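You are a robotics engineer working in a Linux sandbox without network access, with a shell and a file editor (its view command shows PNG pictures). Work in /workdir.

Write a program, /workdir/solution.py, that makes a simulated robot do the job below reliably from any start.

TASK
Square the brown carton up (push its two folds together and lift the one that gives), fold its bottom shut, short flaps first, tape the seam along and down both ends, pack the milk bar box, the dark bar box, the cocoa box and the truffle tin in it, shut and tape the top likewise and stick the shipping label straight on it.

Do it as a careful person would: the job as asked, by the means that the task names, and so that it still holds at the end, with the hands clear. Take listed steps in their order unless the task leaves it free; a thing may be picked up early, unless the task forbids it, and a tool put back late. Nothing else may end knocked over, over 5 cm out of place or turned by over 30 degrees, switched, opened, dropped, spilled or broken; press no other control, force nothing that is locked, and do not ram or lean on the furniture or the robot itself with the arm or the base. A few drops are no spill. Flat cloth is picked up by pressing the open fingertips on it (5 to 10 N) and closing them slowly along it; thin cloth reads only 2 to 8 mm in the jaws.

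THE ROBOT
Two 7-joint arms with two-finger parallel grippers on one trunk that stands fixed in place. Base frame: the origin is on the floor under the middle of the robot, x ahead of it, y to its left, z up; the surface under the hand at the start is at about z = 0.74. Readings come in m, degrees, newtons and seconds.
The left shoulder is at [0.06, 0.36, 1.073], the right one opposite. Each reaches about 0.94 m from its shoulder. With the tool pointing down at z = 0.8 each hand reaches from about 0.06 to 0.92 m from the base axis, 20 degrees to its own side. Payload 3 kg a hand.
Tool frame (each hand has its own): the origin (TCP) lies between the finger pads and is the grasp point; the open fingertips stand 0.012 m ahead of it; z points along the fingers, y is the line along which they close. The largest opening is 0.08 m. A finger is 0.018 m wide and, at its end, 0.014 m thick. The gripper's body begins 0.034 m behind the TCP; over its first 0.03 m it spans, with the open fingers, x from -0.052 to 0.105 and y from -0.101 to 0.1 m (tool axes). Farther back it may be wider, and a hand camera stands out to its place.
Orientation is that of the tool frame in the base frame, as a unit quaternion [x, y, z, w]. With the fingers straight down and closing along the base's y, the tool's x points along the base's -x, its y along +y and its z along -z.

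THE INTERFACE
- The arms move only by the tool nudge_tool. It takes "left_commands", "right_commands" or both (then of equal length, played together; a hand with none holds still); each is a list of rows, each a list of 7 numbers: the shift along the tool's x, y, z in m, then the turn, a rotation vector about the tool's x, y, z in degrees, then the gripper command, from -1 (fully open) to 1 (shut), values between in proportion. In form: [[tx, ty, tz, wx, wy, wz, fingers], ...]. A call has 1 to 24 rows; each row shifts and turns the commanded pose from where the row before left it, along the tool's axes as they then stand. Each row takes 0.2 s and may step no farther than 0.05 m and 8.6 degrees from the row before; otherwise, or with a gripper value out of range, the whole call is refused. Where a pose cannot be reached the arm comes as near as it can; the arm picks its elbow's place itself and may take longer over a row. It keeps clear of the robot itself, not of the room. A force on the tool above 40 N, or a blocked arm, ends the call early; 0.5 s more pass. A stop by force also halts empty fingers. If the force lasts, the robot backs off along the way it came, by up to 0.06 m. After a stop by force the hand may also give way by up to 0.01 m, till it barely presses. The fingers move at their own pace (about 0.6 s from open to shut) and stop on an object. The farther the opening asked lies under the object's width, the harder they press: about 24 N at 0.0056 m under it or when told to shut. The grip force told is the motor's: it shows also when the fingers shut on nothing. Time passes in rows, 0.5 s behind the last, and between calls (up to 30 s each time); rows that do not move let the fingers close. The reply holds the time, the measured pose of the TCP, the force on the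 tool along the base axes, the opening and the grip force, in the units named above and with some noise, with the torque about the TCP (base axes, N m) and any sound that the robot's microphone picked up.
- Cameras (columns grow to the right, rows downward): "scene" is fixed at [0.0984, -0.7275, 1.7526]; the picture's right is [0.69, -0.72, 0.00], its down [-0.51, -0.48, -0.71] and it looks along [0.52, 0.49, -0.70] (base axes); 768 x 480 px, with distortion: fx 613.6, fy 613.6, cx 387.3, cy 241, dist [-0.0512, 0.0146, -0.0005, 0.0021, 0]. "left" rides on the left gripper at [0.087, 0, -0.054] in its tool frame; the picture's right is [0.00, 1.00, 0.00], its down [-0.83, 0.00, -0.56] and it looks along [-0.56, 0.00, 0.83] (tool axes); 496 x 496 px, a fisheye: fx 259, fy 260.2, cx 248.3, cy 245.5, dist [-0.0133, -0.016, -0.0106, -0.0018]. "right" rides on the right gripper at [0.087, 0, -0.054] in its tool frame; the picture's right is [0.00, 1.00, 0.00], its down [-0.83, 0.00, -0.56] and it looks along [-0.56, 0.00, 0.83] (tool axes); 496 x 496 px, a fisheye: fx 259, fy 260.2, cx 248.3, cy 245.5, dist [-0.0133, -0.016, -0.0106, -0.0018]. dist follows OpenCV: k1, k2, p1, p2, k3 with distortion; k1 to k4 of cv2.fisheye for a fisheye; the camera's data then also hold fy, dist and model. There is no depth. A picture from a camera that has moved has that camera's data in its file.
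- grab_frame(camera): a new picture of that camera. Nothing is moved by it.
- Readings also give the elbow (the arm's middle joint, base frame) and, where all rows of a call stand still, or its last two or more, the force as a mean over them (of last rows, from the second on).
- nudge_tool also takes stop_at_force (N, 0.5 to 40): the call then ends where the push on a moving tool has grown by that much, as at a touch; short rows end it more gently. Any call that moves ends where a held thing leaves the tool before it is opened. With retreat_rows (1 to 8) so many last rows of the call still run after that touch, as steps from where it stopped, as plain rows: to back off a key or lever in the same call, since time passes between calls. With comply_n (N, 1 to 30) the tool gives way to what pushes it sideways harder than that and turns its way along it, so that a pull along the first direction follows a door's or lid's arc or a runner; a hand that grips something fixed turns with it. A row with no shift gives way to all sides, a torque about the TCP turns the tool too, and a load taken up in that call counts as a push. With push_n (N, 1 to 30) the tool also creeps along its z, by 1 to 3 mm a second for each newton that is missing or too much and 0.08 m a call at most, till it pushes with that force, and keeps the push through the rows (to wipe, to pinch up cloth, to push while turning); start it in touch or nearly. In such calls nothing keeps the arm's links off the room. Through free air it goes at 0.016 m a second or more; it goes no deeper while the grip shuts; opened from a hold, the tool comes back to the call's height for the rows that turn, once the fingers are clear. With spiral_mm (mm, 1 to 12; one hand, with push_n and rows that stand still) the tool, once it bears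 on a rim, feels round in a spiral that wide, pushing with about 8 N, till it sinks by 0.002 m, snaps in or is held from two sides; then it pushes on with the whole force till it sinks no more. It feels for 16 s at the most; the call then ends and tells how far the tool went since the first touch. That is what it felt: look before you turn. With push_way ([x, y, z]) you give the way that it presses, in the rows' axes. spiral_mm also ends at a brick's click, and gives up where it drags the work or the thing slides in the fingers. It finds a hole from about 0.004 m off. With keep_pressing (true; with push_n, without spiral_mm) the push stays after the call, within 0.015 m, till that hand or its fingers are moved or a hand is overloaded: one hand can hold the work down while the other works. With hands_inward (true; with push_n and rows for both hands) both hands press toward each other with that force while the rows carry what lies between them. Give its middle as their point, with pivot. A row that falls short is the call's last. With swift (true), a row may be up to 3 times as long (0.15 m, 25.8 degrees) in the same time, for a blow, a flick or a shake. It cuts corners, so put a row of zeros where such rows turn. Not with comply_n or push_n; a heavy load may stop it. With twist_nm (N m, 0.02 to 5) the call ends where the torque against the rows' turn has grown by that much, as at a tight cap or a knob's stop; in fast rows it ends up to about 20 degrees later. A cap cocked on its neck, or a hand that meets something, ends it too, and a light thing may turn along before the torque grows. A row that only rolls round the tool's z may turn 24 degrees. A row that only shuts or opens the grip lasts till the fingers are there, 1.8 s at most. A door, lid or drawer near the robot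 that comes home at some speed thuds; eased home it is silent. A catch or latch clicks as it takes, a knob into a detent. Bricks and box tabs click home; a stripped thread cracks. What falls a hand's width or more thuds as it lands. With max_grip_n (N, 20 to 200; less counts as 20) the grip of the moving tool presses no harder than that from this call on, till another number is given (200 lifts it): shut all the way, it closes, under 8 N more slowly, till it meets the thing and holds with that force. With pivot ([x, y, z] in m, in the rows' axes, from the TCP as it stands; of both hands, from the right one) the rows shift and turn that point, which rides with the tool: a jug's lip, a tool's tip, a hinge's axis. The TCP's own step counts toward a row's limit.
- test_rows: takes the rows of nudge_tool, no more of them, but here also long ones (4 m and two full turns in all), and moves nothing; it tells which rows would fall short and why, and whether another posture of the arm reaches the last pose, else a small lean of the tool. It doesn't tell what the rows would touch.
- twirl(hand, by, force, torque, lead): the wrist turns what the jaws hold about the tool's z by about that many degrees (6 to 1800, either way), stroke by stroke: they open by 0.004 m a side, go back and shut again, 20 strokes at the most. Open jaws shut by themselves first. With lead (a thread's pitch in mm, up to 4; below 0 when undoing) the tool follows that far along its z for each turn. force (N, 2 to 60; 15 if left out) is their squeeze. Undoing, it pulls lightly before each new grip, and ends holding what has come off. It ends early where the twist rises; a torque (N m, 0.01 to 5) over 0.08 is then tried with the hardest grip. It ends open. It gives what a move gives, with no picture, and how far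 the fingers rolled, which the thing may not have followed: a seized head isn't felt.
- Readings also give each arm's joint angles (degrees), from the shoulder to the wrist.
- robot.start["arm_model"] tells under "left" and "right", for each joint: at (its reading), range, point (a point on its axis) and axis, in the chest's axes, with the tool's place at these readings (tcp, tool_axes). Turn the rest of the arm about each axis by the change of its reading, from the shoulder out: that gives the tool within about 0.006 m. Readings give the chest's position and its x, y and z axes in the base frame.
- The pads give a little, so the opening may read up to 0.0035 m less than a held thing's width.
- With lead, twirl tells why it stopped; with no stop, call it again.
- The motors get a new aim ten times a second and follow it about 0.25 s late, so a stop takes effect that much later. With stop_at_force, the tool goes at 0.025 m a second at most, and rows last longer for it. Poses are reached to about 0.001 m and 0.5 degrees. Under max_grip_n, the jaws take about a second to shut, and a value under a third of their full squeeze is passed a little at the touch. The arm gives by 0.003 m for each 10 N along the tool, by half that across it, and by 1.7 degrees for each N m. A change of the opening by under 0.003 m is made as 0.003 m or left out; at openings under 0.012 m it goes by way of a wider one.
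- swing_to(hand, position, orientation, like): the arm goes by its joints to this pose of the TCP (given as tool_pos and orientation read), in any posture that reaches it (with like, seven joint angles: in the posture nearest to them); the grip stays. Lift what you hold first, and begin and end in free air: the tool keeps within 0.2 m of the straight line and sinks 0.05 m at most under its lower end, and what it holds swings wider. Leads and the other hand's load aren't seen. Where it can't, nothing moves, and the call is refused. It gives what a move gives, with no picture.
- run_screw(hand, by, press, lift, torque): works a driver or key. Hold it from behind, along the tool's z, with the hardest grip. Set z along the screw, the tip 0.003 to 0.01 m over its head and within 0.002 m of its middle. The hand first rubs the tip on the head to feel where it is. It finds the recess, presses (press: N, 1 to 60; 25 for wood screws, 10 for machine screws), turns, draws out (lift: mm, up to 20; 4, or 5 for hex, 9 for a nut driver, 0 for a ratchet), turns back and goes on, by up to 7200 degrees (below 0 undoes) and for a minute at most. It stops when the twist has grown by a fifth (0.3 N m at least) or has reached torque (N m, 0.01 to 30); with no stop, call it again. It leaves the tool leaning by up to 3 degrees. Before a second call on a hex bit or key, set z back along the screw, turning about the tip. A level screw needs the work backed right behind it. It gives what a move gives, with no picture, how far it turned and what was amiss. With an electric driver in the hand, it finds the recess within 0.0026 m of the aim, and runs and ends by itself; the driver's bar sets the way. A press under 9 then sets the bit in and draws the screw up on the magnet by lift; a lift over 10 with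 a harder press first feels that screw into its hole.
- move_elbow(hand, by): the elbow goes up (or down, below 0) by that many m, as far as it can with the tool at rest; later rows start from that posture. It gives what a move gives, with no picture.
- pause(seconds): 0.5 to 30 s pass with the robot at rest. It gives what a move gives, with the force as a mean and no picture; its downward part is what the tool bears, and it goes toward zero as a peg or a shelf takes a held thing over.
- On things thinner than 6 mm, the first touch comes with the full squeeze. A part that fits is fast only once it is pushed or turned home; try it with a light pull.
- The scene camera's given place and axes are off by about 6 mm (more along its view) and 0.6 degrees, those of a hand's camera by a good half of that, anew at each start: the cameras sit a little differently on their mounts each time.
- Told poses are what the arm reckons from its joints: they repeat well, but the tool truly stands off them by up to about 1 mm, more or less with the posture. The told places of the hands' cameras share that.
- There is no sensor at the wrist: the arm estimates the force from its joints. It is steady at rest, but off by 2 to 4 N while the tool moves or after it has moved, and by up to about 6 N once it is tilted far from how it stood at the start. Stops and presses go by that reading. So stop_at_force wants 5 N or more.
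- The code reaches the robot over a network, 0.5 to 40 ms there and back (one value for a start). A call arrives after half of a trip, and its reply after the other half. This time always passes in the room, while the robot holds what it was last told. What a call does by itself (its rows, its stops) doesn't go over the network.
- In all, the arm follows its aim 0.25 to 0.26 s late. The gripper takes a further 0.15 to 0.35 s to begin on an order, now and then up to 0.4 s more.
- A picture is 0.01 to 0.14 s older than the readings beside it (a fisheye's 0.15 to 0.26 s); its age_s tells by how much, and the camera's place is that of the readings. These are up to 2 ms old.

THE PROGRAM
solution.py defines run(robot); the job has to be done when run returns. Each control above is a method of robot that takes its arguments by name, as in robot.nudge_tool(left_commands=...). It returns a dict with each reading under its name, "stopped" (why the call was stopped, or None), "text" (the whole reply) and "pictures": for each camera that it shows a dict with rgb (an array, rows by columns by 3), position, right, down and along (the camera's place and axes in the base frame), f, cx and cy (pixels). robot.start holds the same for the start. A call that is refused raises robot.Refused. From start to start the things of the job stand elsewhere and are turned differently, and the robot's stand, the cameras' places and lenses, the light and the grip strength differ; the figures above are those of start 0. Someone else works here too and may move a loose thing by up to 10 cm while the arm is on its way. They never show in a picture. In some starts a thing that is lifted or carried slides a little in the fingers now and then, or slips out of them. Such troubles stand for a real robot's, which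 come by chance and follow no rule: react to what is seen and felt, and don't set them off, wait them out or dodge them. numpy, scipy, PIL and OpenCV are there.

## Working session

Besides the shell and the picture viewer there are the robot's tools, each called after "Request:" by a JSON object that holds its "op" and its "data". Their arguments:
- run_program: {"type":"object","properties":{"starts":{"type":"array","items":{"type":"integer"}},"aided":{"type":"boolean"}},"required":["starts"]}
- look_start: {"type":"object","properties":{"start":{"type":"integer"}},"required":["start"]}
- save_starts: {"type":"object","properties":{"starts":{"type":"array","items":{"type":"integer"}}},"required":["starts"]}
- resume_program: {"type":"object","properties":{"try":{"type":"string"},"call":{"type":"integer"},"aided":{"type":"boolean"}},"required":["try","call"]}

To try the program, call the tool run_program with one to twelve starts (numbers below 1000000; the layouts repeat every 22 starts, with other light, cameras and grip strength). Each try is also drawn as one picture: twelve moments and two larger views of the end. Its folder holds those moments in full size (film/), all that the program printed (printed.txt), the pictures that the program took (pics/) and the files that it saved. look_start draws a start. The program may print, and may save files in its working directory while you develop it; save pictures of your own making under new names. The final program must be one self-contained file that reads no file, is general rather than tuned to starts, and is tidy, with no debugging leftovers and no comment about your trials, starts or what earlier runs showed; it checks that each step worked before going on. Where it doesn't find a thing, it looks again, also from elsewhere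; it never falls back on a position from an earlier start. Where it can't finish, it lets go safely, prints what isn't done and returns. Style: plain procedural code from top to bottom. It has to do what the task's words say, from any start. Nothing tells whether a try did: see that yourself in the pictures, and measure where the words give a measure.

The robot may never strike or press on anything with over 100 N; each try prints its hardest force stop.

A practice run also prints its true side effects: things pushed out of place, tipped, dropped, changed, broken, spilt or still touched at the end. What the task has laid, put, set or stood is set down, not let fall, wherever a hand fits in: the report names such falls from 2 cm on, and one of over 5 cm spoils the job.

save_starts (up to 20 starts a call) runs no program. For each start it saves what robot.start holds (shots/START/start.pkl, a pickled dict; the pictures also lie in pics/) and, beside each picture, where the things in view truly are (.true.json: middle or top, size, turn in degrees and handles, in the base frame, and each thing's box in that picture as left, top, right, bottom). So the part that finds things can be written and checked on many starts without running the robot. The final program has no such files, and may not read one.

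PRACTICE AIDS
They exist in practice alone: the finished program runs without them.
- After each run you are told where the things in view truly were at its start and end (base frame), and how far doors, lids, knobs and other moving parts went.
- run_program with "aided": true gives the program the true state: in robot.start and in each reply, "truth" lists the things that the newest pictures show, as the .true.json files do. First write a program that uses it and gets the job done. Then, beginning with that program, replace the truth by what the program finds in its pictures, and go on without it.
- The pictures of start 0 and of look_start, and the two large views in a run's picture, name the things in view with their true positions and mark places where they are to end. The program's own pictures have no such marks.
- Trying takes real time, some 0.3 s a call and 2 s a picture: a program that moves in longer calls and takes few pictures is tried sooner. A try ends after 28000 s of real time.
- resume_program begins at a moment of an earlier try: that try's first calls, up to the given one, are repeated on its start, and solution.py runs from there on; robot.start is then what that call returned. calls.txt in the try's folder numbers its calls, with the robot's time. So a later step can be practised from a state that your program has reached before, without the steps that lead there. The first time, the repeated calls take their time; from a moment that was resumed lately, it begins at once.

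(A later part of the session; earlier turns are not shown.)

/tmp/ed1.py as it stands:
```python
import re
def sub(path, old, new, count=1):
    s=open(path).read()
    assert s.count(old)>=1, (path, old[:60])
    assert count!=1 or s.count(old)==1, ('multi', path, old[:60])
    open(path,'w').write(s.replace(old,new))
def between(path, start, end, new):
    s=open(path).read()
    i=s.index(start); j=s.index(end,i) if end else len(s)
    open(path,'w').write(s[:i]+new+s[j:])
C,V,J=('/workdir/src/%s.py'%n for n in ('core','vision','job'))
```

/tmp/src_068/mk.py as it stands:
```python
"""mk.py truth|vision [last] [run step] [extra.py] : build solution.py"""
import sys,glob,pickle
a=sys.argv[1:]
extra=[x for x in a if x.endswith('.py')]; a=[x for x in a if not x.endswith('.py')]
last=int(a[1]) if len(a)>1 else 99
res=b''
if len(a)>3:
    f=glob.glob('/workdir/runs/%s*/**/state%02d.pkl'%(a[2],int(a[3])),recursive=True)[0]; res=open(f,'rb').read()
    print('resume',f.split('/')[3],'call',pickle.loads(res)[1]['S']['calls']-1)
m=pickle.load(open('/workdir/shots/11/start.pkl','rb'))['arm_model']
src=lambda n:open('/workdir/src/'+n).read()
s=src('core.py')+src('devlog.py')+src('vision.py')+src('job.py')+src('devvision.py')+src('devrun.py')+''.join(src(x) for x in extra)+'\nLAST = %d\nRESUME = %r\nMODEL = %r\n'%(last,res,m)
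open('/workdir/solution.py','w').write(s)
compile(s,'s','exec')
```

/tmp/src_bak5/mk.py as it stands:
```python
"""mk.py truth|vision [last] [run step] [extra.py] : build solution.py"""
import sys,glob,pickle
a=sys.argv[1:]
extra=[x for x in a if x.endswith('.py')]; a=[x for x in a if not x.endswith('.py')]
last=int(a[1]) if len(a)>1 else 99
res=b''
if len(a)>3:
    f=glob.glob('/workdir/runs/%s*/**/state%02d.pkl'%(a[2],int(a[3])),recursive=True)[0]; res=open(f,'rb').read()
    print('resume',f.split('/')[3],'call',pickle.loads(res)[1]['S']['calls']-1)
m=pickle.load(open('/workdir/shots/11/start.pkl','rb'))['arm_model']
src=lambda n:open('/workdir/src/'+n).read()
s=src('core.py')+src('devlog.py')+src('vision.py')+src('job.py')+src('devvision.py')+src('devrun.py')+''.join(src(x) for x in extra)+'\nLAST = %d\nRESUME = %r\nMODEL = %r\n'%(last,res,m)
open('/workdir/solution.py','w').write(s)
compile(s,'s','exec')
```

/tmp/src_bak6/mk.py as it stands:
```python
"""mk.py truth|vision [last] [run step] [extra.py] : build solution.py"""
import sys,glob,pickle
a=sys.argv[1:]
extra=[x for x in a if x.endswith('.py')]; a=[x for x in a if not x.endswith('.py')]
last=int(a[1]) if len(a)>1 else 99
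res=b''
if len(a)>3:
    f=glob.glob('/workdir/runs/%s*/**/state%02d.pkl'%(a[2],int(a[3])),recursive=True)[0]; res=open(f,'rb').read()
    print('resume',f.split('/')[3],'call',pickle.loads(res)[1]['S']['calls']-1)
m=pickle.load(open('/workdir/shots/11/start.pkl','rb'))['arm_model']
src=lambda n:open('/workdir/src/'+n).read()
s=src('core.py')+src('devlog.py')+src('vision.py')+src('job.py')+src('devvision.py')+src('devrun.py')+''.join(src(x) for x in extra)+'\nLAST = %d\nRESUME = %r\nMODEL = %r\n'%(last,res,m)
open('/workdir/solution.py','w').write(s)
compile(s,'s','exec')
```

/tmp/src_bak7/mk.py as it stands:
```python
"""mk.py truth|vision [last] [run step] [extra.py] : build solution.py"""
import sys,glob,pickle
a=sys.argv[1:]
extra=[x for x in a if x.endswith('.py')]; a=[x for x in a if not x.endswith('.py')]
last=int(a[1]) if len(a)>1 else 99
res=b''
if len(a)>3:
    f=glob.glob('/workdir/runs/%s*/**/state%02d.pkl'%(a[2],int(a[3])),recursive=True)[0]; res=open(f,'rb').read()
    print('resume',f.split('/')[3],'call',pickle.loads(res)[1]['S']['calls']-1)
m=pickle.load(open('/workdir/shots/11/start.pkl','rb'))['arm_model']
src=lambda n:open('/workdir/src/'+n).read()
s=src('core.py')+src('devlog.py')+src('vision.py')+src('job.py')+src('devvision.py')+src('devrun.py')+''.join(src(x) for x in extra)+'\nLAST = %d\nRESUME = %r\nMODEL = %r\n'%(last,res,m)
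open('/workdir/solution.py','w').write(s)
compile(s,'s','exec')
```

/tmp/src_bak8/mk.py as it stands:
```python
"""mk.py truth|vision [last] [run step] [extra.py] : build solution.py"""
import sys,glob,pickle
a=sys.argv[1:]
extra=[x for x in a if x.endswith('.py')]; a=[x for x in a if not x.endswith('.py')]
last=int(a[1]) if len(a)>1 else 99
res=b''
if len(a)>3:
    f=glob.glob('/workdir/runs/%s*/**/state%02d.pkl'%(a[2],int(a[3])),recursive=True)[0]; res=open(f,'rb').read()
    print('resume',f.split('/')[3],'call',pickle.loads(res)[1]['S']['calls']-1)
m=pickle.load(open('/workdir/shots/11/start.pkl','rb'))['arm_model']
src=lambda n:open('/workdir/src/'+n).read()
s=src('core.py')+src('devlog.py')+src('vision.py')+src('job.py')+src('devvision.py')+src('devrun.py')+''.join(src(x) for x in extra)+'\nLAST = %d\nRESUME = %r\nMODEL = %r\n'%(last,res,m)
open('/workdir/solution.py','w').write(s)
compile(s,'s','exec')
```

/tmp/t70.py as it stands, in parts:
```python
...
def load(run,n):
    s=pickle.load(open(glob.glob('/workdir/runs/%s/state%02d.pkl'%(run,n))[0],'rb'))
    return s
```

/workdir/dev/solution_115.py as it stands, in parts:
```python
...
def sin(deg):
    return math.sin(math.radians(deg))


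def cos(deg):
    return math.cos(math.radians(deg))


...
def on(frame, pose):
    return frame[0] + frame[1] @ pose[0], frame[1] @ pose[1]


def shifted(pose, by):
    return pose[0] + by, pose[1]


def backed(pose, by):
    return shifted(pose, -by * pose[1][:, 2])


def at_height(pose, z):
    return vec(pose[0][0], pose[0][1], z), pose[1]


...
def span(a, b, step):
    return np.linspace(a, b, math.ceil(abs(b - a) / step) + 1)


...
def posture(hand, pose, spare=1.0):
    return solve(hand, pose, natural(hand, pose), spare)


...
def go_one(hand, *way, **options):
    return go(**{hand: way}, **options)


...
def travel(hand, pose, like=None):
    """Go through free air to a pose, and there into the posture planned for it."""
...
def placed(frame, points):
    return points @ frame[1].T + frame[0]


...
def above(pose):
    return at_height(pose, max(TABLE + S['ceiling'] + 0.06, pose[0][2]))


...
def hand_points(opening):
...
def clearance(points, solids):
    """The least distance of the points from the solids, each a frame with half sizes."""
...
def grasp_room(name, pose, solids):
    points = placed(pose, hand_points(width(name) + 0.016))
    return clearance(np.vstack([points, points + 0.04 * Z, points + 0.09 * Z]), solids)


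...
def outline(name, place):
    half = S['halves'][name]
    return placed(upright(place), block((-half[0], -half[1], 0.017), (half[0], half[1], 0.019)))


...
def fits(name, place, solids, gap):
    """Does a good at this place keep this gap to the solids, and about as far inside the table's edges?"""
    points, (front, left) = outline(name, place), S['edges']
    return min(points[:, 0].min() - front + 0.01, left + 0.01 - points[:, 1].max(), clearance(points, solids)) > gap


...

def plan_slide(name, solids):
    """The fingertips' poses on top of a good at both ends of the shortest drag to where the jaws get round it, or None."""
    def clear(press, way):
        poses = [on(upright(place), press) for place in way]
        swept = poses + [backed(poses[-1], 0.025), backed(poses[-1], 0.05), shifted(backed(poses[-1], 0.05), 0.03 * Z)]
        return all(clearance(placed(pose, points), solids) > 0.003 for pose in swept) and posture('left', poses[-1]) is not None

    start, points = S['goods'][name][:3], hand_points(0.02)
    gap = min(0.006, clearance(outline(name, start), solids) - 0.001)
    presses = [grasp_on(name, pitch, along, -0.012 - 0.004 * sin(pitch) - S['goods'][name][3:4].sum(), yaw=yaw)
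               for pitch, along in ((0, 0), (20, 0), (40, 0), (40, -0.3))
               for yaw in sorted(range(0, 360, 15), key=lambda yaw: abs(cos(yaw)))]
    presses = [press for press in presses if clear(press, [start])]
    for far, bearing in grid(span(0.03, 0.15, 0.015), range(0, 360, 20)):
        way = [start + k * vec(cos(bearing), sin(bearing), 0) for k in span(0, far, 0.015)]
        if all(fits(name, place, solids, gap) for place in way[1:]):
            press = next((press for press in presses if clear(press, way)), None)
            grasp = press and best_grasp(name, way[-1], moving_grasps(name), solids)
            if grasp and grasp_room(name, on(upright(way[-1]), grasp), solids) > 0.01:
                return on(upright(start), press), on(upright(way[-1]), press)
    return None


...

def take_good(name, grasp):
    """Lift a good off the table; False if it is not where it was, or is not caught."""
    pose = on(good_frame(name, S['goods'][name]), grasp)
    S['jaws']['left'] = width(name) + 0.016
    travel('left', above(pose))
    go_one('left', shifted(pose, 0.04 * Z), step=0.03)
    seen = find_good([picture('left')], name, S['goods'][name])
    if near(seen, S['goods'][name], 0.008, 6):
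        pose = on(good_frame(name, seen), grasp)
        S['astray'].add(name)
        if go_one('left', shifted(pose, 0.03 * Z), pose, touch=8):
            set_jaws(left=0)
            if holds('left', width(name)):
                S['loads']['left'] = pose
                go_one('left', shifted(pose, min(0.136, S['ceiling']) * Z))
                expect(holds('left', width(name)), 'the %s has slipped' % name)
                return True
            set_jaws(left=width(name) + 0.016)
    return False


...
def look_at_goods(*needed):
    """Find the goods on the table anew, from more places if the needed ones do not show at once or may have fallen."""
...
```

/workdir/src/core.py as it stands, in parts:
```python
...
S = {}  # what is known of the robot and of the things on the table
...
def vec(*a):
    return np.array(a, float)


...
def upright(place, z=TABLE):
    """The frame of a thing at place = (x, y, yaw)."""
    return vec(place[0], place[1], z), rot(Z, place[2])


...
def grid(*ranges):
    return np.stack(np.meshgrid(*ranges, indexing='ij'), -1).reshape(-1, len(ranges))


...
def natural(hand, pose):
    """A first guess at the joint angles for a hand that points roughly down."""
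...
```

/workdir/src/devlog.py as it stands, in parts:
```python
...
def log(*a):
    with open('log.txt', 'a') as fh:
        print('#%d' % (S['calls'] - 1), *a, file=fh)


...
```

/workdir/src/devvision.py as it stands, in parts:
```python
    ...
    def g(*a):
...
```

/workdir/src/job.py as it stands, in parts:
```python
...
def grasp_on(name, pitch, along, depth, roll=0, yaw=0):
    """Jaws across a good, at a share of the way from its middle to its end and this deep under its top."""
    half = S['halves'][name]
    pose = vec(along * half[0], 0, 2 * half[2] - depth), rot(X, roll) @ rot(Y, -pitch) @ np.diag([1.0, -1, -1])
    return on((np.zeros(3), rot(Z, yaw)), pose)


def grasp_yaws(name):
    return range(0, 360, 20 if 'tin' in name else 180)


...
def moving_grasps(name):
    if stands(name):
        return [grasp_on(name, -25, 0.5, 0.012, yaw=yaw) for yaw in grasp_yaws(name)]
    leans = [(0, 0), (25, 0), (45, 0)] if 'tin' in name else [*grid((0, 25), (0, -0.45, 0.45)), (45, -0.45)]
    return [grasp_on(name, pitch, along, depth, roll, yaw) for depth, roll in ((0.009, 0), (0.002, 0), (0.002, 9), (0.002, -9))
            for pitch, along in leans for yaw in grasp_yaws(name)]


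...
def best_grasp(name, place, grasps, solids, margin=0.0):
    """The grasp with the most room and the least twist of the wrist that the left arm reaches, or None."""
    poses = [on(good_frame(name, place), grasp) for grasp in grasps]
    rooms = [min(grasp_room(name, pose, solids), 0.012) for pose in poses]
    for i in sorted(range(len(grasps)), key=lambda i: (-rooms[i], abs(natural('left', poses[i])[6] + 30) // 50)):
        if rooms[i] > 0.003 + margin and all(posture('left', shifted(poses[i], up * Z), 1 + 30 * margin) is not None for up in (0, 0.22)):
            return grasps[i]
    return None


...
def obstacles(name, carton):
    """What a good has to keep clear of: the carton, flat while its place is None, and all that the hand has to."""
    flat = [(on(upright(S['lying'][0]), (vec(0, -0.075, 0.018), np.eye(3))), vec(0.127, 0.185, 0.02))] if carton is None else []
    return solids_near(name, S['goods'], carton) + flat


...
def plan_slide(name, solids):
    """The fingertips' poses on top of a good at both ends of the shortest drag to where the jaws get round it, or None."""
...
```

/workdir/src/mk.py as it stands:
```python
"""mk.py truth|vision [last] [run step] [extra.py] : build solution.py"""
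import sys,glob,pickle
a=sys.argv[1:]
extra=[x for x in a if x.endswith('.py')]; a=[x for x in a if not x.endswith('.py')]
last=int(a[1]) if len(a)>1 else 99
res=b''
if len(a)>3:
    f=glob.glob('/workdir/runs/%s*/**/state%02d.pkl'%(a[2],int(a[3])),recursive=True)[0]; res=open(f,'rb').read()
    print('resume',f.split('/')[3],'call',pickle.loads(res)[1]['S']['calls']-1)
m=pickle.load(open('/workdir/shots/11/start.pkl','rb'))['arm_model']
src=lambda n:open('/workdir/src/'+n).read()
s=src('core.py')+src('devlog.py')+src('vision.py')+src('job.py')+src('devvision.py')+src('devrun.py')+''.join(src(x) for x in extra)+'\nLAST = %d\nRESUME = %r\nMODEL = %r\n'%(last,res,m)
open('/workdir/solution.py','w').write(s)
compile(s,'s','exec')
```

```bash
cd /workdir && cat > /tmp/e_s4.py <<'EOF'
exec(open('/tmp/ed1.py').read())
sub(J,'''    return [grasp_on(name, pitch, along, depth, roll, yaw) for depth, roll in ((0.009, 0), (0.002, 0), (0.002, 9), (0.002, -9))
            for pitch, along in leans for yaw in grasp_yaws(name)]
''','''    sloping = grid((25, 45), [0], [0.005], (18, -18), range(0, 360, 10)) if 'tin' in name else []  # for the reach beside the feeder
    return [grasp_on(name, pitch, along, depth, roll, yaw) for depth, roll in ((0.009, 0), (0.002, 0), (0.002, 9), (0.002, -9))
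            for pitch, along in leans for yaw in grasp_yaws(name)] + [grasp_on(name, *grasp) for grasp in sloping]
''')
sub(J,'''    """The grasp with the most room and the least twist of the wrist that the left arm reaches, or None."""
''','''    """The grasp that the left arm reaches with the jaws about level, the most room and the least twist of the wrist, or None."""
    def rank(i):
        return abs(poses[i][1][2, 1]) > 0.2, -rooms[i], abs(natural('left', poses[i])[6] + 30) // 50

''')
sub(J,'''key=lambda i: (-rooms[i], abs(natural('left', poses[i])[6] + 30) // 50)):''','''key=rank):''')
EOF
python3 /tmp/e_s4.py && python3 src/final.py /tmp/mc_9.py && cat > /tmp/dbg3.py <<'EOF'
import sys,pickle,numpy as np,time
np.set_printoptions(suppress=True,precision=3)
exec(open('/tmp/mc_9.py').read())
s,e=pickle.load(open('/tmp/bad_3_87.pkl','rb')); S.update(s); name='truffle tin'
solids=obstacles(name,S['box']['place'])
for lat in map(float,sys.argv[1:]):
  row=[]
  for along in (-0.04,-0.02,0,0.01,0.02,0.03,0.045):
    place=vec(*(upright(S['label'])[0]+upright(S['label'])[1]@vec(along,lat,0))[:2],0); S['goods'][name]=place
    t=time.time(); g=best_grasp(name,place,moving_grasps(name),solids)
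    row.append('%.3f:%s'%(place[0],('grasp p%.0f r%.0f'%(np.degrees(np.arcsin(g[1][2,0])),np.degrees(np.arcsin(g[1][2,1]))) if g else 'slide' if plan_slide(name,solids) else '--')))
  print(lat,row,'%.0fs'%(time.time()-t))
EOF
export OMP_NUM_THREADS=1; python3 /tmp/dbg3.py 0.088 0.095 > /tmp/a1 & python3 /tmp/dbg3.py 0.105 0.115 0.13 > /tmp/a2; wait; cat /tmp/a1 /tmp/a2; sed -n 100,108p runs/116_start120/calls.txt; python3 src/mk.py vision 2
```

```text
unused: []
undefined: []
lines 1935 longest 138 over140 0
keys ['aim', 'astray', 'at', 'bare', 'box', 'ceiling', 'chest', 'edges', 'goods', 'greys', 'gun', 'gun_home', 'halves', 'heard', 'jaws', 'label', 'loads', 'lying', 'model', 'mounts', 'repeats', 'reply', 'robot', 'squeeze']
0.088 ['0.823:grasp p25 r-9', '0.843:grasp p25 r-9', '0.862:grasp p24 r-18', '0.872:--', '0.882:--', '0.892:--', '0.907:--'] 1s
0.095 ['0.824:grasp p25 r-9', '0.844:grasp p25 r-9', '0.864:grasp p44 r-9', '0.873:grasp p24 r-18', '0.883:--', '0.893:--', '0.908:--'] 1s
0.105 ['0.825:grasp p25 r-9', '0.845:grasp p25 r-9', '0.865:grasp p44 r-9', '0.875:grasp p24 r-18', '0.885:grasp p42 r-18', '0.895:grasp p42 r-18', '0.910:--'] 1s
0.115 ['0.827:grasp p25 r-9', '0.847:grasp p45 r0', '0.867:grasp p44 r-9', '0.876:grasp p44 r-9', '0.886:grasp p44 r-9', '0.896:grasp p42 r-18', '0.911:--'] 2s
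0.13 ['0.829:grasp p0 r9', '0.849:grasp p45 r0', '0.869:grasp p25 r-9', '0.879:grasp p44 r-9', '0.889:grasp p44 r-9', '0.898:grasp p44 r-9', '0.913:--'] 2s
100 140.6 s grab_frame
101 141.6 s pause
102 141.6 s grab_frame
103 142.5 s nudge_tool
104 146.2 s nudge_tool
105 148.5 s nudge_tool
106 149.6 s nudge_tool
107 151.2 s nudge_tool
108 153.8 s nudge_tool
```

Request:
{"op": "resume_program", "data": {"try": "116_start120", "call": 106, "aided": true}}

```text
start 120: the program ran to its end; ended at 204 s after 41 calls; force stops 0; side effects: none; picture: runs/117_start120/film.png
truly, at the start (base frame, m): brown carton middle [0.674, -0.276, 0.742], turned -73.0 degrees; milk bar box middle [0.638, -0.048, 0.758], turned 84.0 degrees; brown carton inside top [0.631, -0.289, 0.818], turned -73.0 degrees; dark bar box middle [0.624, 0.053, 0.758], turned -14.0 degrees; cocoa box middle [0.665, 0.183, 0.758], turned -142.0 degrees; truffle tin middle [0.873, 0.094, 0.758], turned -27.0 degrees; shipping label middle [0.849, -0.039, 0.815], turned -99.0 degrees; brown carton left bottom flap middle [0.583, -0.267, 0.748], turned to 0.0 degrees (shut 90.0, open 0.0); brown carton front bottom flap middle [0.589, -0.302, 0.742], turned to 0.0 degrees (shut 90.0, open 0.0); brown carton back bottom flap middle [0.633, -0.445, 0.751], turned to 0.0 degrees (shut 90.0, open 0.0); brown carton left wall middle [0.664, -0.242, 0.748], turned to 2.0 degrees (shut 90.0, open 0.0); brown carton back wall middle [0.718, -0.419, 0.751], turned to 178.0 degrees (shut 90.0, open 0.0); brown carton left top flap middle [0.745, -0.217, 0.748], turned to 0.0 degrees (shut 90.0, open 0.0); brown carton front top flap middle [0.759, -0.25, 0.742], turned to 0.0 degrees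 (shut 90.0, open 0.0); brown carton back top flap middle [0.803, -0.393, 0.751], turned to 0.0 degrees (shut 90.0, open 0.0); label feeder middle [0.875, -0.043, 0.777], turned -99.0 degrees
truly, at the end (base frame, m): brown carton middle [0.674, -0.276, 0.742], turned -73.0 degrees; milk bar box middle [0.734, 0.082, 0.758], turned 84.0 degrees; brown carton inside top [0.631, -0.289, 0.818], turned -73.0 degrees; dark bar box middle [0.609, 0.083, 0.758], turned -44.0 degrees; cocoa box middle [0.665, 0.183, 0.758], turned -142.0 degrees; truffle tin middle [0.862, 0.049, 0.758], turned -49.0 degrees; shipping label middle [0.849, -0.039, 0.815], turned -99.0 degrees; brown carton back bottom flap middle [0.633, -0.445, 0.751], turned to 0.0 degrees (shut 90.0, open 0.0); brown carton front bottom flap middle [0.589, -0.302, 0.742], turned to 0.0 degrees (shut 90.0, open 0.0); brown carton left bottom flap middle [0.583, -0.267, 0.748], turned to 0.0 degrees (shut 90.0, open 0.0); brown carton back wall middle [0.718, -0.419, 0.751], turned to 178.0 degrees (shut 90.0, open 0.0); brown carton left wall middle [0.664, -0.242, 0.748], turned to 2.0 degrees (shut 90.0, open 0.0); brown carton left top flap middle [0.745, -0.217, 0.748], turned to 0.0 degrees (shut 90.0, open 0.0); brown carton back top flap middle [0.803, -0.393, 0.751], turned to 0.0 degrees (shut 90.0, open 0.0); brown carton front top flap middle [0.759, -0.25, 0.742], turned to 0.0 degrees (shut 90.0, open 0.0)
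truly, parts that move: brown carton left bottom flap turns from 90 (shut) to 0 (open) degrees: 0 at the start, 0 to 0 on the way, 0 at the end; brown carton front bottom flap turns from 90 (shut) to 0 (open) degrees: 0 at the start, 0 to 0 on the way, 0 at the end; brown carton back bottom flap turns from 90 (shut) to 0 (open) degrees: 0 at the start, 0 to 0 on the way, 0 at the end; brown carton left wall turns from 90 (shut) to 0 (open) degrees: 2 at the start, 2 to 2 on the way, 2 at the end; brown carton back wall turns from 90 (shut) to 0 (open) degrees: 178 at the start, 178 to 178 on the way, 178 at the end; brown carton left top flap turns from 90 (shut) to 0 (open) degrees: 0 at the start, 0 to 0 on the way, 0 at the end; brown carton front top flap turns from 90 (shut) to 0 (open) degrees: 0 at the start, 0 to 0 on the way, 0 at the end; brown carton back top flap turns from 90 (shut) to 0 (open) degrees: 0 at the start, 0 to 0 on the way, 0 at the end
The carton is packed, taped and labelled.
```

```bash
cd /workdir; grep -n "truff\|TROUBLE\|no move\|move \|slide\|missed\|awkward\|>>" runs/117_start120/log.txt | cut -c1-170 | head -30
```

```text
8:#25 truff (0.867 0.047 0) e(4.8 -2.1 0.0) q0.78
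14:#33 truff (0.866 0.049 0) e(3.6 -0.4 0.0) q0.96
15:#33 no move truffle tin [0.866 0.049 0.   ] True
16:#33 awkward ['truffle tin']
```

```bash
cd /workdir && cat > /tmp/dbg2.py <<'EOF'
import sys,pickle,numpy as np,collections
np.set_printoptions(suppress=True,precision=3)
exec(open('/tmp/solution_115.py').read())
s,e=pickle.load(open('/tmp/bad_3_87.pkl','rb')); S.update(s); name='truffle tin'
solids=obstacles(name,S['box']['place']); points=hand_points(0.08)
spare=float(sys.argv[1])
for along in (0.004,0.02,0.04,0.06,0.08):
    place=vec(*(upright(S['label'])[0]+upright(S['label'])[1]@vec(along,0.088,0))[:2],0); S['goods'][name]=place
    ok=collections.defaultdict(list)
    for pitch in (20,40):
     for side in (1,-1):
      for roll in (0,10):
        for yaw in range(0,360,15):
            press=grasp_on(name,pitch,-0.15,-0.012-0.004*abs(sin(pitch)),side*roll,yaw)
            pose=on(upright(place),shifted(press,side*0.044*press[1][:,1]))
            if clearance(placed(pose,points),solids)>0.003 and posture('left',pose,spare) is not None: ok[pitch,side,roll].append(yaw)
    print(place,dict(ok))
EOF
export OMP_NUM_THREADS=1; python3 /tmp/dbg2.py 1 > /tmp/a1 & python3 /tmp/dbg2.py 0.4 > /tmp/a2; wait; cat /tmp/a1; echo; cat /tmp/a2
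```

```text
[0.866 0.047 0.   ] {(20, 1, 0): [270], (20, 1, 10): [255, 270, 285], (20, -1, 10): [0, 345], (40, 1, 0): [270, 285], (40, 1, 10): [255, 270, 285], (40, -1, 0): [330], (40, -1, 10): [330]}
[0.882 0.045 0.   ] {(20, 1, 10): [270], (20, -1, 10): [0], (40, 1, 0): [285], (40, 1, 10): [270, 285]}
[0.902 0.042 0.   ] {}
[0.922 0.039 0.   ] {}
[0.942 0.036 0.   ] {}

[0.866 0.047 0.   ] {(20, 1, 0): [270, 285], (20, 1, 10): [255, 270, 285], (20, -1, 10): [0, 345], (40, 1, 0): [270, 285], (40, 1, 10): [255, 270, 285], (40, -1, 0): [330], (40, -1, 10): [330]}
[0.882 0.045 0.   ] {(20, 1, 10): [270, 285], (20, -1, 10): [0], (40, 1, 0): [285], (40, 1, 10): [270, 285], (40, -1, 10): [330]}
[0.902 0.042 0.   ] {}
[0.922 0.039 0.   ] {}
[0.942 0.036 0.   ] {}
```

```bash
cd /workdir && sed -i 's/for pitch in (20,40):/for pitch in (30,40):/; s/for roll in (0,10):/for roll in (12,18):/; s/side\*0.044/side*0.041/' /tmp/dbg2.py; export OMP_NUM_THREADS=1; python3 /tmp/dbg2.py 1 > /tmp/a1 & python3 /tmp/dbg2.py 0.4 > /tmp/a2; wait; cat /tmp/a1; echo; cat /tmp/a2
```

```text
[0.866 0.047 0.   ] {(30, 1, 12): [255, 270, 285], (30, 1, 18): [255, 270, 285], (30, -1, 12): [0, 345], (30, -1, 18): [0, 345], (40, 1, 12): [255, 270, 285, 300], (40, 1, 18): [255, 270, 285, 300], (40, -1, 12): [330], (40, -1, 18): [345]}
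[0.882 0.045 0.   ] {(30, 1, 12): [270, 285], (30, 1, 18): [255, 270, 285], (30, -1, 12): [0, 345], (30, -1, 18): [0, 345], (40, 1, 12): [270, 285], (40, 1, 18): [270, 285]}
[0.902 0.042 0.   ] {(30, 1, 18): [270], (30, -1, 12): [0], (30, -1, 18): [0], (40, 1, 18): [270]}
[0.922 0.039 0.   ] {}
[0.942 0.036 0.   ] {}

[0.866 0.047 0.   ] {(30, 1, 12): [255, 270, 285, 300], (30, 1, 18): [255, 270, 285], (30, -1, 12): [0, 330, 345], (30, -1, 18): [0, 330, 345], (40, 1, 12): [255, 270, 285, 300], (40, 1, 18): [255, 270, 285, 300], (40, -1, 12): [330], (40, -1, 18): [330, 345]}
[0.882 0.045 0.   ] {(30, 1, 12): [270, 285], (30, 1, 18): [255, 270, 285], (30, -1, 12): [0, 345], (30, -1, 18): [0, 345], (40, 1, 12): [270, 285], (40, 1, 18): [255, 270, 285], (40, -1, 12): [330], (40, -1, 18): [330]}
[0.902 0.042 0.   ] {(30, 1, 18): [270], (30, -1, 12): [0], (30, -1, 18): [0], (40, 1, 18): [270]}
[0.922 0.039 0.   ] {}
[0.942 0.036 0.   ] {}
```

```bash
cd /workdir && cat > /tmp/e_s5.py <<'EOF'
exec(open('/tmp/ed1.py').read())
sub(J,'''    sloping = grid((25, 45), [0], [0.005], (18, -18), range(0, 360, 10)) if 'tin' in name else []  # for the reach beside the feeder
''','')
sub(J,''' for yaw in grasp_yaws(name)] + [grasp_on(name, *grasp) for grasp in sloping]
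''',''' for yaw in grasp_yaws(name)]
''')
sub(J,'''    """The grasp that the left arm reaches with the jaws about level, the most room and the least twist of the wrist, or None."""
    def rank(i):
        return abs(poses[i][1][2, 1]) > 0.2, -rooms[i], abs(natural('left', poses[i])[6] + 30) // 50

''','''    """The grasp with the most room and the least twist of the wrist that the left arm reaches, or None."""
''')
sub(J,'''key=rank):''','''key=lambda i: (-rooms[i], abs(natural('left', poses[i])[6] + 30) // 50)):''')
between(J,'def plan_slide(name, solids):','def take_good(name, grasp):','''def press_on(name, pitch, along, roll, yaw):
    """The hand on a good's top, and its opening: level it presses with both fingertips, rolled with the upper one alone."""
    pose = grasp_on(name, pitch, along, -0.012 - 0.004 * sin(pitch) - S['goods'][name][3:4].sum(), roll, yaw)
    return shifted(pose, np.sign(roll) * 0.04 * pose[1][:, 1]), 0.08 if roll else 0.02


def plan_slide(name, solids):
    """The hand's first and last pose, and its opening, for the shortest drag of a good to where the jaws get round it, or None."""
    def clear(press, opening, way):
        poses = [on(upright(place), press) for place in way]
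        swept = poses + [backed(poses[-1], 0.025), backed(poses[-1], 0.05), shifted(backed(poses[-1], 0.05), 0.03 * Z)]
        return all(clearance(placed(pose, points[opening]), solids) > 0.003 for pose in swept) and posture('left', poses[-1]) is not None

    start, points = S['goods'][name][:3], {opening: hand_points(opening) for opening in (0.02, 0.08)}
    gap = min(0.006, clearance(outline(name, start), solids) - 0.001)
    leans = (0, 0, 0), (20, 0, 0), (40, 0, 0), (40, -0.3, 0), (30, -0.1, 17), (30, -0.1, -17)
    presses = [press_on(name, *lean, yaw) for lean in leans for yaw in sorted(range(0, 360, 15), key=lambda yaw: abs(cos(yaw)))]
    presses = [press for press in presses if clear(*press, [start])]
    for far, bearing in grid(span(0.03, 0.15, 0.015), range(0, 360, 20)):
        way = [start + k * vec(cos(bearing), sin(bearing), 0) for k in span(0, far, 0.015)]
        if all(fits(name, place, solids, gap) for place in way[1:]):
            press = next((press for press in presses if clear(*press, way)), None)
            grasp = press and best_grasp(name, way[-1], moving_grasps(name), solids)
            if grasp and grasp_room(name, on(upright(way[-1]), grasp), solids) > 0.01:
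                return on(upright(start), press[0]), on(upright(way[-1]), press[0]), press[1]
    return None


def slide_out(name, carton):
    """Drag a good that the jaws cannot get round, under the fingertips, to where they can; False if there is no way to."""
    plan = plan_slide(name, obstacles(name, carton))
    if plan is None:
        return False
    *way, S['jaws']['left'] = plan
    log('slide', name, S['goods'][name], '->', way[1][0] - way[0][0], way[0][1][:, 2], plan[2])  # DEV
    travel('left', above(backed(way[0], 0.05)))
    go_one('left', backed(way[0], 0.05), step=0.03)
    if not go_one('left', shifted(way[0], 0.003 * Z), shifted(way[0], -0.008 * Z), touch=6):
        go_one('left', *[at_height(pose, S['at']['left'][0][2] - 0.003) for pose in way], step=0.008)
    go_one('left', backed(S['aim']['left'], 0.05))
    S['astray'].add(name)
    look_at_goods(name)
    return True


''')
EOF
python3 /tmp/e_s5.py && python3 src/final.py /tmp/mc_9.py | head -3 && diff /tmp/mc_9.py /tmp/solution_115.py | grep -c '^[<>]'; export OMP_NUM_THREADS=1; python3 /tmp/dbg3.py 0.088 0.095 > /tmp/a1 & python3 /tmp/dbg3.py 0.105 0.115 0.13 > /tmp/a2; wait; cat /tmp/a1 /tmp/a2 | sed "s/grasp p[0-9]* r-*[0-9]*/g/g"; python3 src/mk.py vision 2
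```

```text
unused: []
undefined: []
lines 1936 longest 138 over140 0
31
0.088 ['0.823:g', '0.843:g', '0.862:slide', '0.872:slide', '0.882:slide', '0.892:slide', '0.907:--'] 1s
0.095 ['0.824:g', '0.844:g', '0.864:g', '0.873:slide', '0.883:slide', '0.893:slide', '0.908:slide'] 6s
0.105 ['0.825:g', '0.845:g', '0.865:g', '0.875:slide', '0.885:slide', '0.895:slide', '0.910:slide'] 7s
0.115 ['0.827:g', '0.847:g', '0.867:g', '0.876:g', '0.886:g', '0.896:slide', '0.911:slide'] 9s
0.13 ['0.829:g', '0.849:g', '0.869:g', '0.879:g', '0.889:g', '0.898:g', '0.913:slide'] 10s
```

Request:
{"op": "resume_program", "data": {"try": "116_start120", "call": 106, "aided": true}}

```text
start 120: the program ran to its end; ended at 274 s after 75 calls; force stops 0; side effects: none; picture: runs/118_start120/film.png
truly, at the start (base frame, m): brown carton middle [0.674, -0.276, 0.742], turned -73.0 degrees; milk bar box middle [0.638, -0.048, 0.758], turned 84.0 degrees; brown carton inside top [0.631, -0.289, 0.818], turned -73.0 degrees; dark bar box middle [0.624, 0.053, 0.758], turned -14.0 degrees; cocoa box middle [0.665, 0.183, 0.758], turned -142.0 degrees; truffle tin middle [0.873, 0.094, 0.758], turned -27.0 degrees; shipping label middle [0.849, -0.039, 0.815], turned -99.0 degrees; brown carton left bottom flap middle [0.583, -0.267, 0.748], turned to 0.0 degrees (shut 90.0, open 0.0); brown carton front bottom flap middle [0.589, -0.302, 0.742], turned to 0.0 degrees (shut 90.0, open 0.0); brown carton back bottom flap middle [0.633, -0.445, 0.751], turned to 0.0 degrees (shut 90.0, open 0.0); brown carton left wall middle [0.664, -0.242, 0.748], turned to 2.0 degrees (shut 90.0, open 0.0); brown carton back wall middle [0.718, -0.419, 0.751], turned to 178.0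 degrees (shut 90.0, open 0.0); brown carton left top flap middle [0.745, -0.217, 0.748], turned to 0.0 degrees (shut 90.0, open 0.0); brown carton front top flap middle [0.759, -0.25, 0.742], turned to 0.0 degrees (shut 90.0, open 0.0); brown carton back top flap middle [0.803, -0.393, 0.751], turned to 0.0 degrees (shut 90.0, open 0.0); label feeder middle [0.875, -0.043, 0.777], turned -99.0 degrees
truly, at the end (base frame, m): brown carton middle [0.674, -0.276, 0.742], turned -73.0 degrees; milk bar box middle [0.734, 0.082, 0.758], turned 84.0 degrees; brown carton inside top [0.631, -0.289, 0.818], turned -73.0 degrees; dark bar box middle [0.609, 0.083, 0.758], turned -44.0 degrees; cocoa box middle [0.665, 0.183, 0.758], turned -142.0 degrees; truffle tin middle [0.861, 0.129, 0.758], turned -79.0 degrees; shipping label middle [0.849, -0.039, 0.815], turned -99.0 degrees; brown carton back bottom flap middle [0.633, -0.445, 0.751], turned to 0.0 degrees (shut 90.0, open 0.0); brown carton front bottom flap middle [0.589, -0.302, 0.742], turned to 0.0 degrees (shut 90.0, open 0.0); brown carton left bottom flap middle [0.583, -0.267, 0.748], turned to 0.0 degrees (shut 90.0, open 0.0); brown carton back wall middle [0.718, -0.419, 0.751], turned to 178.0 degrees (shut 90.0, open 0.0); brown carton left wall middle [0.664, -0.242, 0.748], turned to 2.0 degrees (shut 90.0, open 0.0); brown carton left top flap middle [0.745, -0.217, 0.748], turned to 0.0 degrees (shut 90.0, open 0.0); brown carton back top flap middle [0.803, -0.393, 0.751], turned to 0.0 degrees (shut 90.0, open 0.0); brown carton front top flap middle [0.759, -0.25, 0.742], turned to 0.0 degrees (shut 90.0, open 0.0)
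truly, parts that move: brown carton left bottom flap turns from 90 (shut) to 0 (open) degrees: 0 at the start, 0 to 0 on the way, 0 at the end; brown carton front bottom flap turns from 90 (shut) to 0 (open) degrees: 0 at the start, 0 to 0 on the way, 0 at the end; brown carton back bottom flap turns from 90 (shut) to 0 (open) degrees: 0 at the start, 0 to 0 on the way, 0 at the end; brown carton left wall turns from 90 (shut) to 0 (open) degrees: 2 at the start, 2 to 2 on the way, 2 at the end; brown carton back wall turns from 90 (shut) to 0 (open) degrees: 178 at the start, 178 to 178 on the way, 178 at the end; brown carton left top flap turns from 90 (shut) to 0 (open) degrees: 0 at the start, 0 to 0 on the way, 0 at the end; brown carton front top flap turns from 90 (shut) to 0 (open) degrees: 0 at the start, 0 to 0 on the way, 0 at the end; brown carton back top flap turns from 90 (shut) to 0 (open) degrees: 0 at the start, 0 to 0 on the way, 0 at the end
The carton is packed, taped and labelled.
```

```bash
cd /workdir; grep -n "truff\|TROUBLE\|no move\|move \|slide\|missed\|awkward\|>>" runs/118_start120/log.txt | cut -c1-170 | head -30
```

```text
8:#25 truff (0.866 0.047 0) e(4.5 -1.9 0.0) q0.83
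15:#33 no move truffle tin [0.865 0.049 0.   ] True
16:#33 slide truffle tin [0.865 0.049 0.   ] -> [0.022 0.039 0.   ] [ 0.417 -0.374 -0.828] 0.08
17:#37 MOVED truffle tin [0.863, 0.049, 0.758] -50.0 [0.885, 0.089, 0.758] -50.0
22:#58 move truffle tin [0.886 0.089 0.   ] -> [  0.86    0.128 -30.   ]
24:#67 awkward []
```

```bash
cd /workdir; export OMP_NUM_THREADS=1; (timeout 570 python3 dev/mc.py 3 150 > /tmp/mc1.txt 2>&1 &  timeout 570 python3 dev/mc.py 5 150 > /tmp/mc2.txt 2>&1; wait); grep -h -i "bad\|error" /tmp/mc1.txt /tmp/mc2.txt | cut -c1-200; grep -h '^ok' /tmp/mc1.txt /tmp/mc2.txt | awk '{print $5}' | sort -n | tail -2; grep -ho "]p[0-9]*" /tmp/mc1.txt /tmp/mc2.txt | sort | uniq -c; python3 src/final.py | head -3; cp solution.py /tmp/solution_119.py; cp solution.py dev/solution_119.py
```

```text
BAD 87 layout 10 12s the truffle tin lies where it cannot be taken ['slide truf[0.022 0.039]p34', 'P(truf [0.928 0.046 0.   ])', 'carton'] label [ 0.85 -0.04 -8.79]
bad 1 of 150
BAD 83 layout 5 4s left in the way ['dark bar box'] ['slide dark[0.023 0.019]p0', 'P(dark [  0.825  -0.08  176.931])'] label [ 0.88  0.   -0.03]
bad 1 of 150
10s
11s
     64 ]p0
      4 ]p20
     14 ]p34
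unused: []
undefined: []
lines 1936 longest 138 over140 0
```

Request:
{"op": "run_program", "data": {"starts": [131,132,133,134,135,136,137,138,139,140,141,142]}}

```text
start 131: the program ran to its end; ended at 1079 s after 612 calls; force stops 0; side effects: none; picture: runs/119_start131/film.png
truly, at the start (base frame, m): brown carton middle [0.643, -0.232, 0.742], turned -84.0 degrees; milk bar box middle [0.619, -0.013, 0.758], turned 150.0 degrees; brown carton inside top [0.599, -0.237, 0.818], turned -84.0 degrees; dark bar box middle [0.741, -0.025, 0.758], turned -29.0 degrees; cocoa box middle [0.723, 0.104, 0.758], turned -75.0 degrees; truffle tin middle [0.608, 0.106, 0.758], turned -150.0 degrees; shipping label middle [0.873, 0.044, 0.815], turned -59.0 degrees; brown carton front bottom flap middle [0.555, -0.241, 0.742], turned to 0.0 degrees (shut 90.0, open 0.0); brown carton left bottom flap middle [0.555, -0.206, 0.748], turned to 0.0 degrees (shut 90.0, open 0.0); brown carton back bottom flap middle [0.57, -0.391, 0.751], turned to 0.0 degrees (shut 90.0, open 0.0); brown carton left wall middle [0.64, -0.198, 0.748], turned to 2.0 degrees (shut 90.0, open 0.0); brown carton back wall middle [0.658, -0.382, 0.751], turned to 178.0 degrees (shut 90.0, open 0.0); brown carton right bottom flap middle [0.577, -0.425, 0.744], turned to -0.0 degrees (shut 90.0, open 0.0); brown carton right wall middle [0.662, -0.417, 0.744], turned to 2.0 degrees (shut 90.0, open 0.0); brown carton left top flap middle [0.724, -0.189, 0.748], turned to 0.0 degrees (shut 90.0, open 0.0); brown carton front top flap middle [0.732, -0.224, 0.742], turned to 0.0 degrees (shut 90.0, open 0.0)
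truly, at the end (base frame, m): brown carton middle [0.664, -0.271, 0.792], turned 161.0 degrees; shipping label middle [0.693, -0.163, 0.845], turned -109.0 degrees; brown carton front top flap middle [0.676, -0.235, 0.843], turned to 90.2 degrees (shut 90.0, open 0.0); brown carton right top flap middle [0.616, -0.172, 0.839], turned to 89.9 degrees (shut 90.0, open 0.0); brown carton back top flap middle [0.695, -0.16, 0.843], turned to 90.2 degrees (shut 90.0, open 0.0); brown carton right wall middle [0.58, -0.162, 0.792], turned to 87.5 degrees (shut 90.0, open 0.0); brown carton left top flap middle [0.755, -0.222, 0.839], turned to 89.9 degrees (shut 90.0, open 0.0); brown carton back wall middle [0.707, -0.123, 0.792], turned to 92.5 degrees (shut 90.0, open 0.0); brown carton left wall middle [0.792, -0.233, 0.792], turned to 87.5 degrees (shut 90.0, open 0.0)
truly, parts that move: brown carton front bottom flap turns from 90 (shut) to 0 (open) degrees: 0 at the start, -61.4 to 90.3 on the way, 90 at the end; brown carton left bottom flap turns from 90 (shut) to 0 (open) degrees: 0 at the start, 0 to 124.2 on the way, 89.7 at the end; brown carton back bottom flap turns from 90 (shut) to 0 (open) degrees: 0 at the start, -61.3 to 90.3 on the way, 90 at the end; brown carton left wall turns from 90 (shut) to 0 (open) degrees: 2 at the start, 2 to 134 on the way, 87.5 at the end; brown carton back wall turns from 90 (shut) to 0 (open) degrees: 178 at the start, 46 to 178 on the way, 92.5 at the end; brown carton right bottom flap turns from 90 (shut) to 0 (open) degrees: -0 at the start, -0 to 130.3 on the way, 89.7 at the end; brown carton right wall turns from 90 (shut) to 0 (open) degrees: 2 at the start, 2 to 134 on the way, 87.5 at the end; brown carton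 left top flap turns from 90 (shut) to 0 (open) degrees: 0 at the start, -88.2 to 130.7 on the way, 89.9 at the end
The carton is packed, taped and labelled.

start 132: the program ran to its end; ended at 1091 s after 638 calls; force stops 0; side effects: none; picture: runs/119_start132/film.png
truly, at the start (base frame, m): milk bar box middle [0.729, 0.124, 0.758], turned 82.0 degrees; brown carton inside top [0.685, -0.125, 0.818], turned -90.0 degrees; dark bar box middle [0.736, 0.031, 0.758], turned -175.0 degrees; cocoa box middle [0.746, 0.288, 0.758], turned -2.0 degrees; truffle tin middle [0.588, 0.124, 0.758], turned 180.0 degrees; shipping label middle [0.88, 0.1, 0.815], turned -90.0 degrees; brown carton back bottom flap middle [0.641, -0.275, 0.751], turned to 0.0 degrees (shut 90.0, open 0.0); brown carton right bottom flap middle [0.645, -0.31, 0.744], turned to -0.0 degrees (shut 90.0, open 0.0); brown carton back wall middle [0.73, -0.275, 0.751], turned to 178.0 degrees (shut 90.0, open 0.0); brown carton right wall middle [0.73, -0.31, 0.744], turned to 2.0 degrees (shut 90.0, open 0.0); brown carton front bottom flap middle [0.641, -0.125, 0.742], turned to 0.0 degrees (shut 90.0, open 0.0); brown carton back top flap middle [0.819, -0.275, 0.751], turned to 0.0 degrees (shut 90.0, open 0.0); brown carton left bottom flap middle [0.645, -0.09, 0.748], turned to 0.0 degrees (shut 90.0, open 0.0); brown carton right top flap middle [0.815, -0.31, 0.744], turned to -0.0 degrees (shut 90.0, open 0.0); brown carton left wall middle [0.73, -0.09, 0.748], turned to 2.0 degrees (shut 90.0, open 0.0); brown carton front top flap middle [0.819, -0.125, 0.742], turned to 0.0 degrees (shut 90.0, open 0.0)
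truly, at the end (base frame, m): brown carton middle [0.664, -0.274, 0.792], turned 162.0 degrees; shipping label middle [0.697, -0.166, 0.845], turned -108.0 degrees; brown carton front top flap middle [0.676, -0.238, 0.843], turned to 90.2 degrees (shut 90.0, open 0.0); brown carton right top flap middle [0.616, -0.175, 0.839], turned to 89.9 degrees (shut 90.0, open 0.0); brown carton back top flap middle [0.694, -0.162, 0.843], turned to 90.2 degrees (shut 90.0, open 0.0); brown carton left top flap middle [0.755, -0.225, 0.839], turned to 89.9 degrees (shut 90.0, open 0.0); brown carton right wall middle [0.579, -0.165, 0.792], turned to 87.5 degrees (shut 90.0, open 0.0); brown carton back wall middle [0.706, -0.126, 0.792], turned to 92.5 degrees (shut 90.0, open 0.0); brown carton left wall middle [0.791, -0.235, 0.792], turned to 87.5 degrees (shut 90.0, open 0.0)
truly, parts that move: brown carton back bottom flap turns from 90 (shut) to 0 (open) degrees: 0 at the start, -61.9 to 90.3 on the way, 90 at the end; brown carton right bottom flap turns from 90 (shut) to 0 (open) degrees: -0 at the start, -0 to 129.8 on the way, 89.7 at the end; brown carton back wall turns from 90 (shut) to 0 (open) degrees: 178 at the start, 46.2 to 178 on the way, 92.5 at the end; brown carton right wall turns from 90 (shut) to 0 (open) degrees: 2 at the start, 2 to 133.8 on the way, 87.5 at the end; brown carton front bottom flap turns from 90 (shut) to 0 (open) degrees: 0 at the start, -61.8 to 90.3 on the way, 90 at the end; brown carton back top flap turns from 90 (shut) to 0 (open) degrees: 0 at the start, -61.6 to 90.3 on the way, 90.2 at the end; brown carton left bottom flap turns from 90 (shut) to 0 (open) degrees: 0 at the start, 0 to 123.2 on the way, 89.7 at the end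; brown carton right top flap turns from 90 (shut) to 0 (open) degrees: -0 at the start, -88.8 to 124.8 on the way, 89.9 at the end
The carton is packed, taped and labelled.

start 133: the program ran to its end; ended at 1085 s after 628 calls; force stops 0; side effects: none; picture: runs/119_start133/film.png
truly, at the start (base frame, m): brown carton middle [0.734, -0.224, 0.742], turned -109.0 degrees; milk bar box middle [0.628, 0.01, 0.758], turned 97.0 degrees; brown carton inside top [0.691, -0.209, 0.818], turned -109.0 degrees; dark bar box middle [0.613, 0.116, 0.758], turned 171.0 degrees; cocoa box middle [0.632, 0.203, 0.758], turned -17.0 degrees; truffle tin middle [0.75, 0.242, 0.758], turned -70.0 degrees; shipping label middle [0.832, 0.075, 0.815], turned -92.0 degrees; brown carton back bottom flap middle [0.6, -0.336, 0.751], turned to 0.0 degrees (shut 90.0, open 0.0); brown carton front bottom flap middle [0.65, -0.194, 0.742], turned to 0.0 degrees (shut 90.0, open 0.0); brown carton left bottom flap middle [0.665, -0.163, 0.748], turned to 0.0 degrees (shut 90.0, open 0.0); brown carton right bottom flap middle [0.592, -0.37, 0.744], turned to -0.0 degrees (shut 90.0, open 0.0); brown carton back wall middle [0.684, -0.365, 0.751], turned to 178.0 degrees (shut 90.0, open 0.0); brown carton left wall middle [0.745, -0.191, 0.748], turned to 2.0 degrees (shut 90.0, open 0.0); brown carton right wall middle [0.672, -0.399, 0.744], turned to 2.0 degrees (shut 90.0, open 0.0); label feeder middle [0.858, 0.074, 0.777], turned -92.0 degrees; brown carton back top flap middle [0.767, -0.395, 0.751], turned to 0.0 degrees (shut 90.0, open 0.0)
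truly, at the end (base frame, m): brown carton middle [0.665, -0.272, 0.792], turned 161.0 degrees; shipping label middle [0.696, -0.164, 0.845], turned -109.0 degrees; brown carton front top flap middle [0.677, -0.236, 0.843], turned to 90.2 degrees (shut 90.0, open 0.0); brown carton right top flap middle [0.617, -0.174, 0.839], turned to 89.9 degrees (shut 90.0, open 0.0); brown carton back top flap middle [0.696, -0.161, 0.843], turned to 90.2 degrees (shut 90.0, open 0.0); brown carton left top flap middle [0.756, -0.224, 0.839], turned to 89.9 degrees (shut 90.0, open 0.0); brown carton right wall middle [0.581, -0.163, 0.792], turned to 87.5 degrees (shut 90.0, open 0.0); brown carton back wall middle [0.708, -0.125, 0.792], turned to 92.5 degrees (shut 90.0, open 0.0); brown carton left wall middle [0.792, -0.235, 0.792], turned to 87.5 degrees (shut 90.0, open 0.0)
truly, parts that move: brown carton back bottom flap turns from 90 (shut) to 0 (open) degrees: 0 at the start, -61.8 to 90.3 on the way, 90 at the end; brown carton front bottom flap turns from 90 (shut) to 0 (open) degrees: 0 at the start, -61.8 to 90.3 on the way, 90 at the end; brown carton left bottom flap turns from 90 (shut) to 0 (open) degrees: 0 at the start, 0 to 123.6 on the way, 89.7 at the end; brown carton right bottom flap turns from 90 (shut) to 0 (open) degrees: -0 at the start, -0 to 130.2 on the way, 89.7 at the end; brown carton back wall turns from 90 (shut) to 0 (open) degrees: 178 at the start, 45.4 to 178 on the way, 92.5 at the end; brown carton left wall turns from 90 (shut) to 0 (open) degrees: 2 at the start, 2 to 134.6 on the way, 87.5 at the end; brown carton right wall turns from 90 (shut) to 0 (open) degrees: 2 at the start, 2 to 134.6 on the way, 87.5 at the end; brown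 carton back top flap turns from 90 (shut) to 0 (open) degrees: 0 at the start, -60.9 to 90.3 on the way, 90.2 at the end
The carton is packed, taped and labelled.

start 134: the program ran to its end; ended at 1036 s after 601 calls; force stops 0; side effects: none; picture: runs/119_start134/film.png
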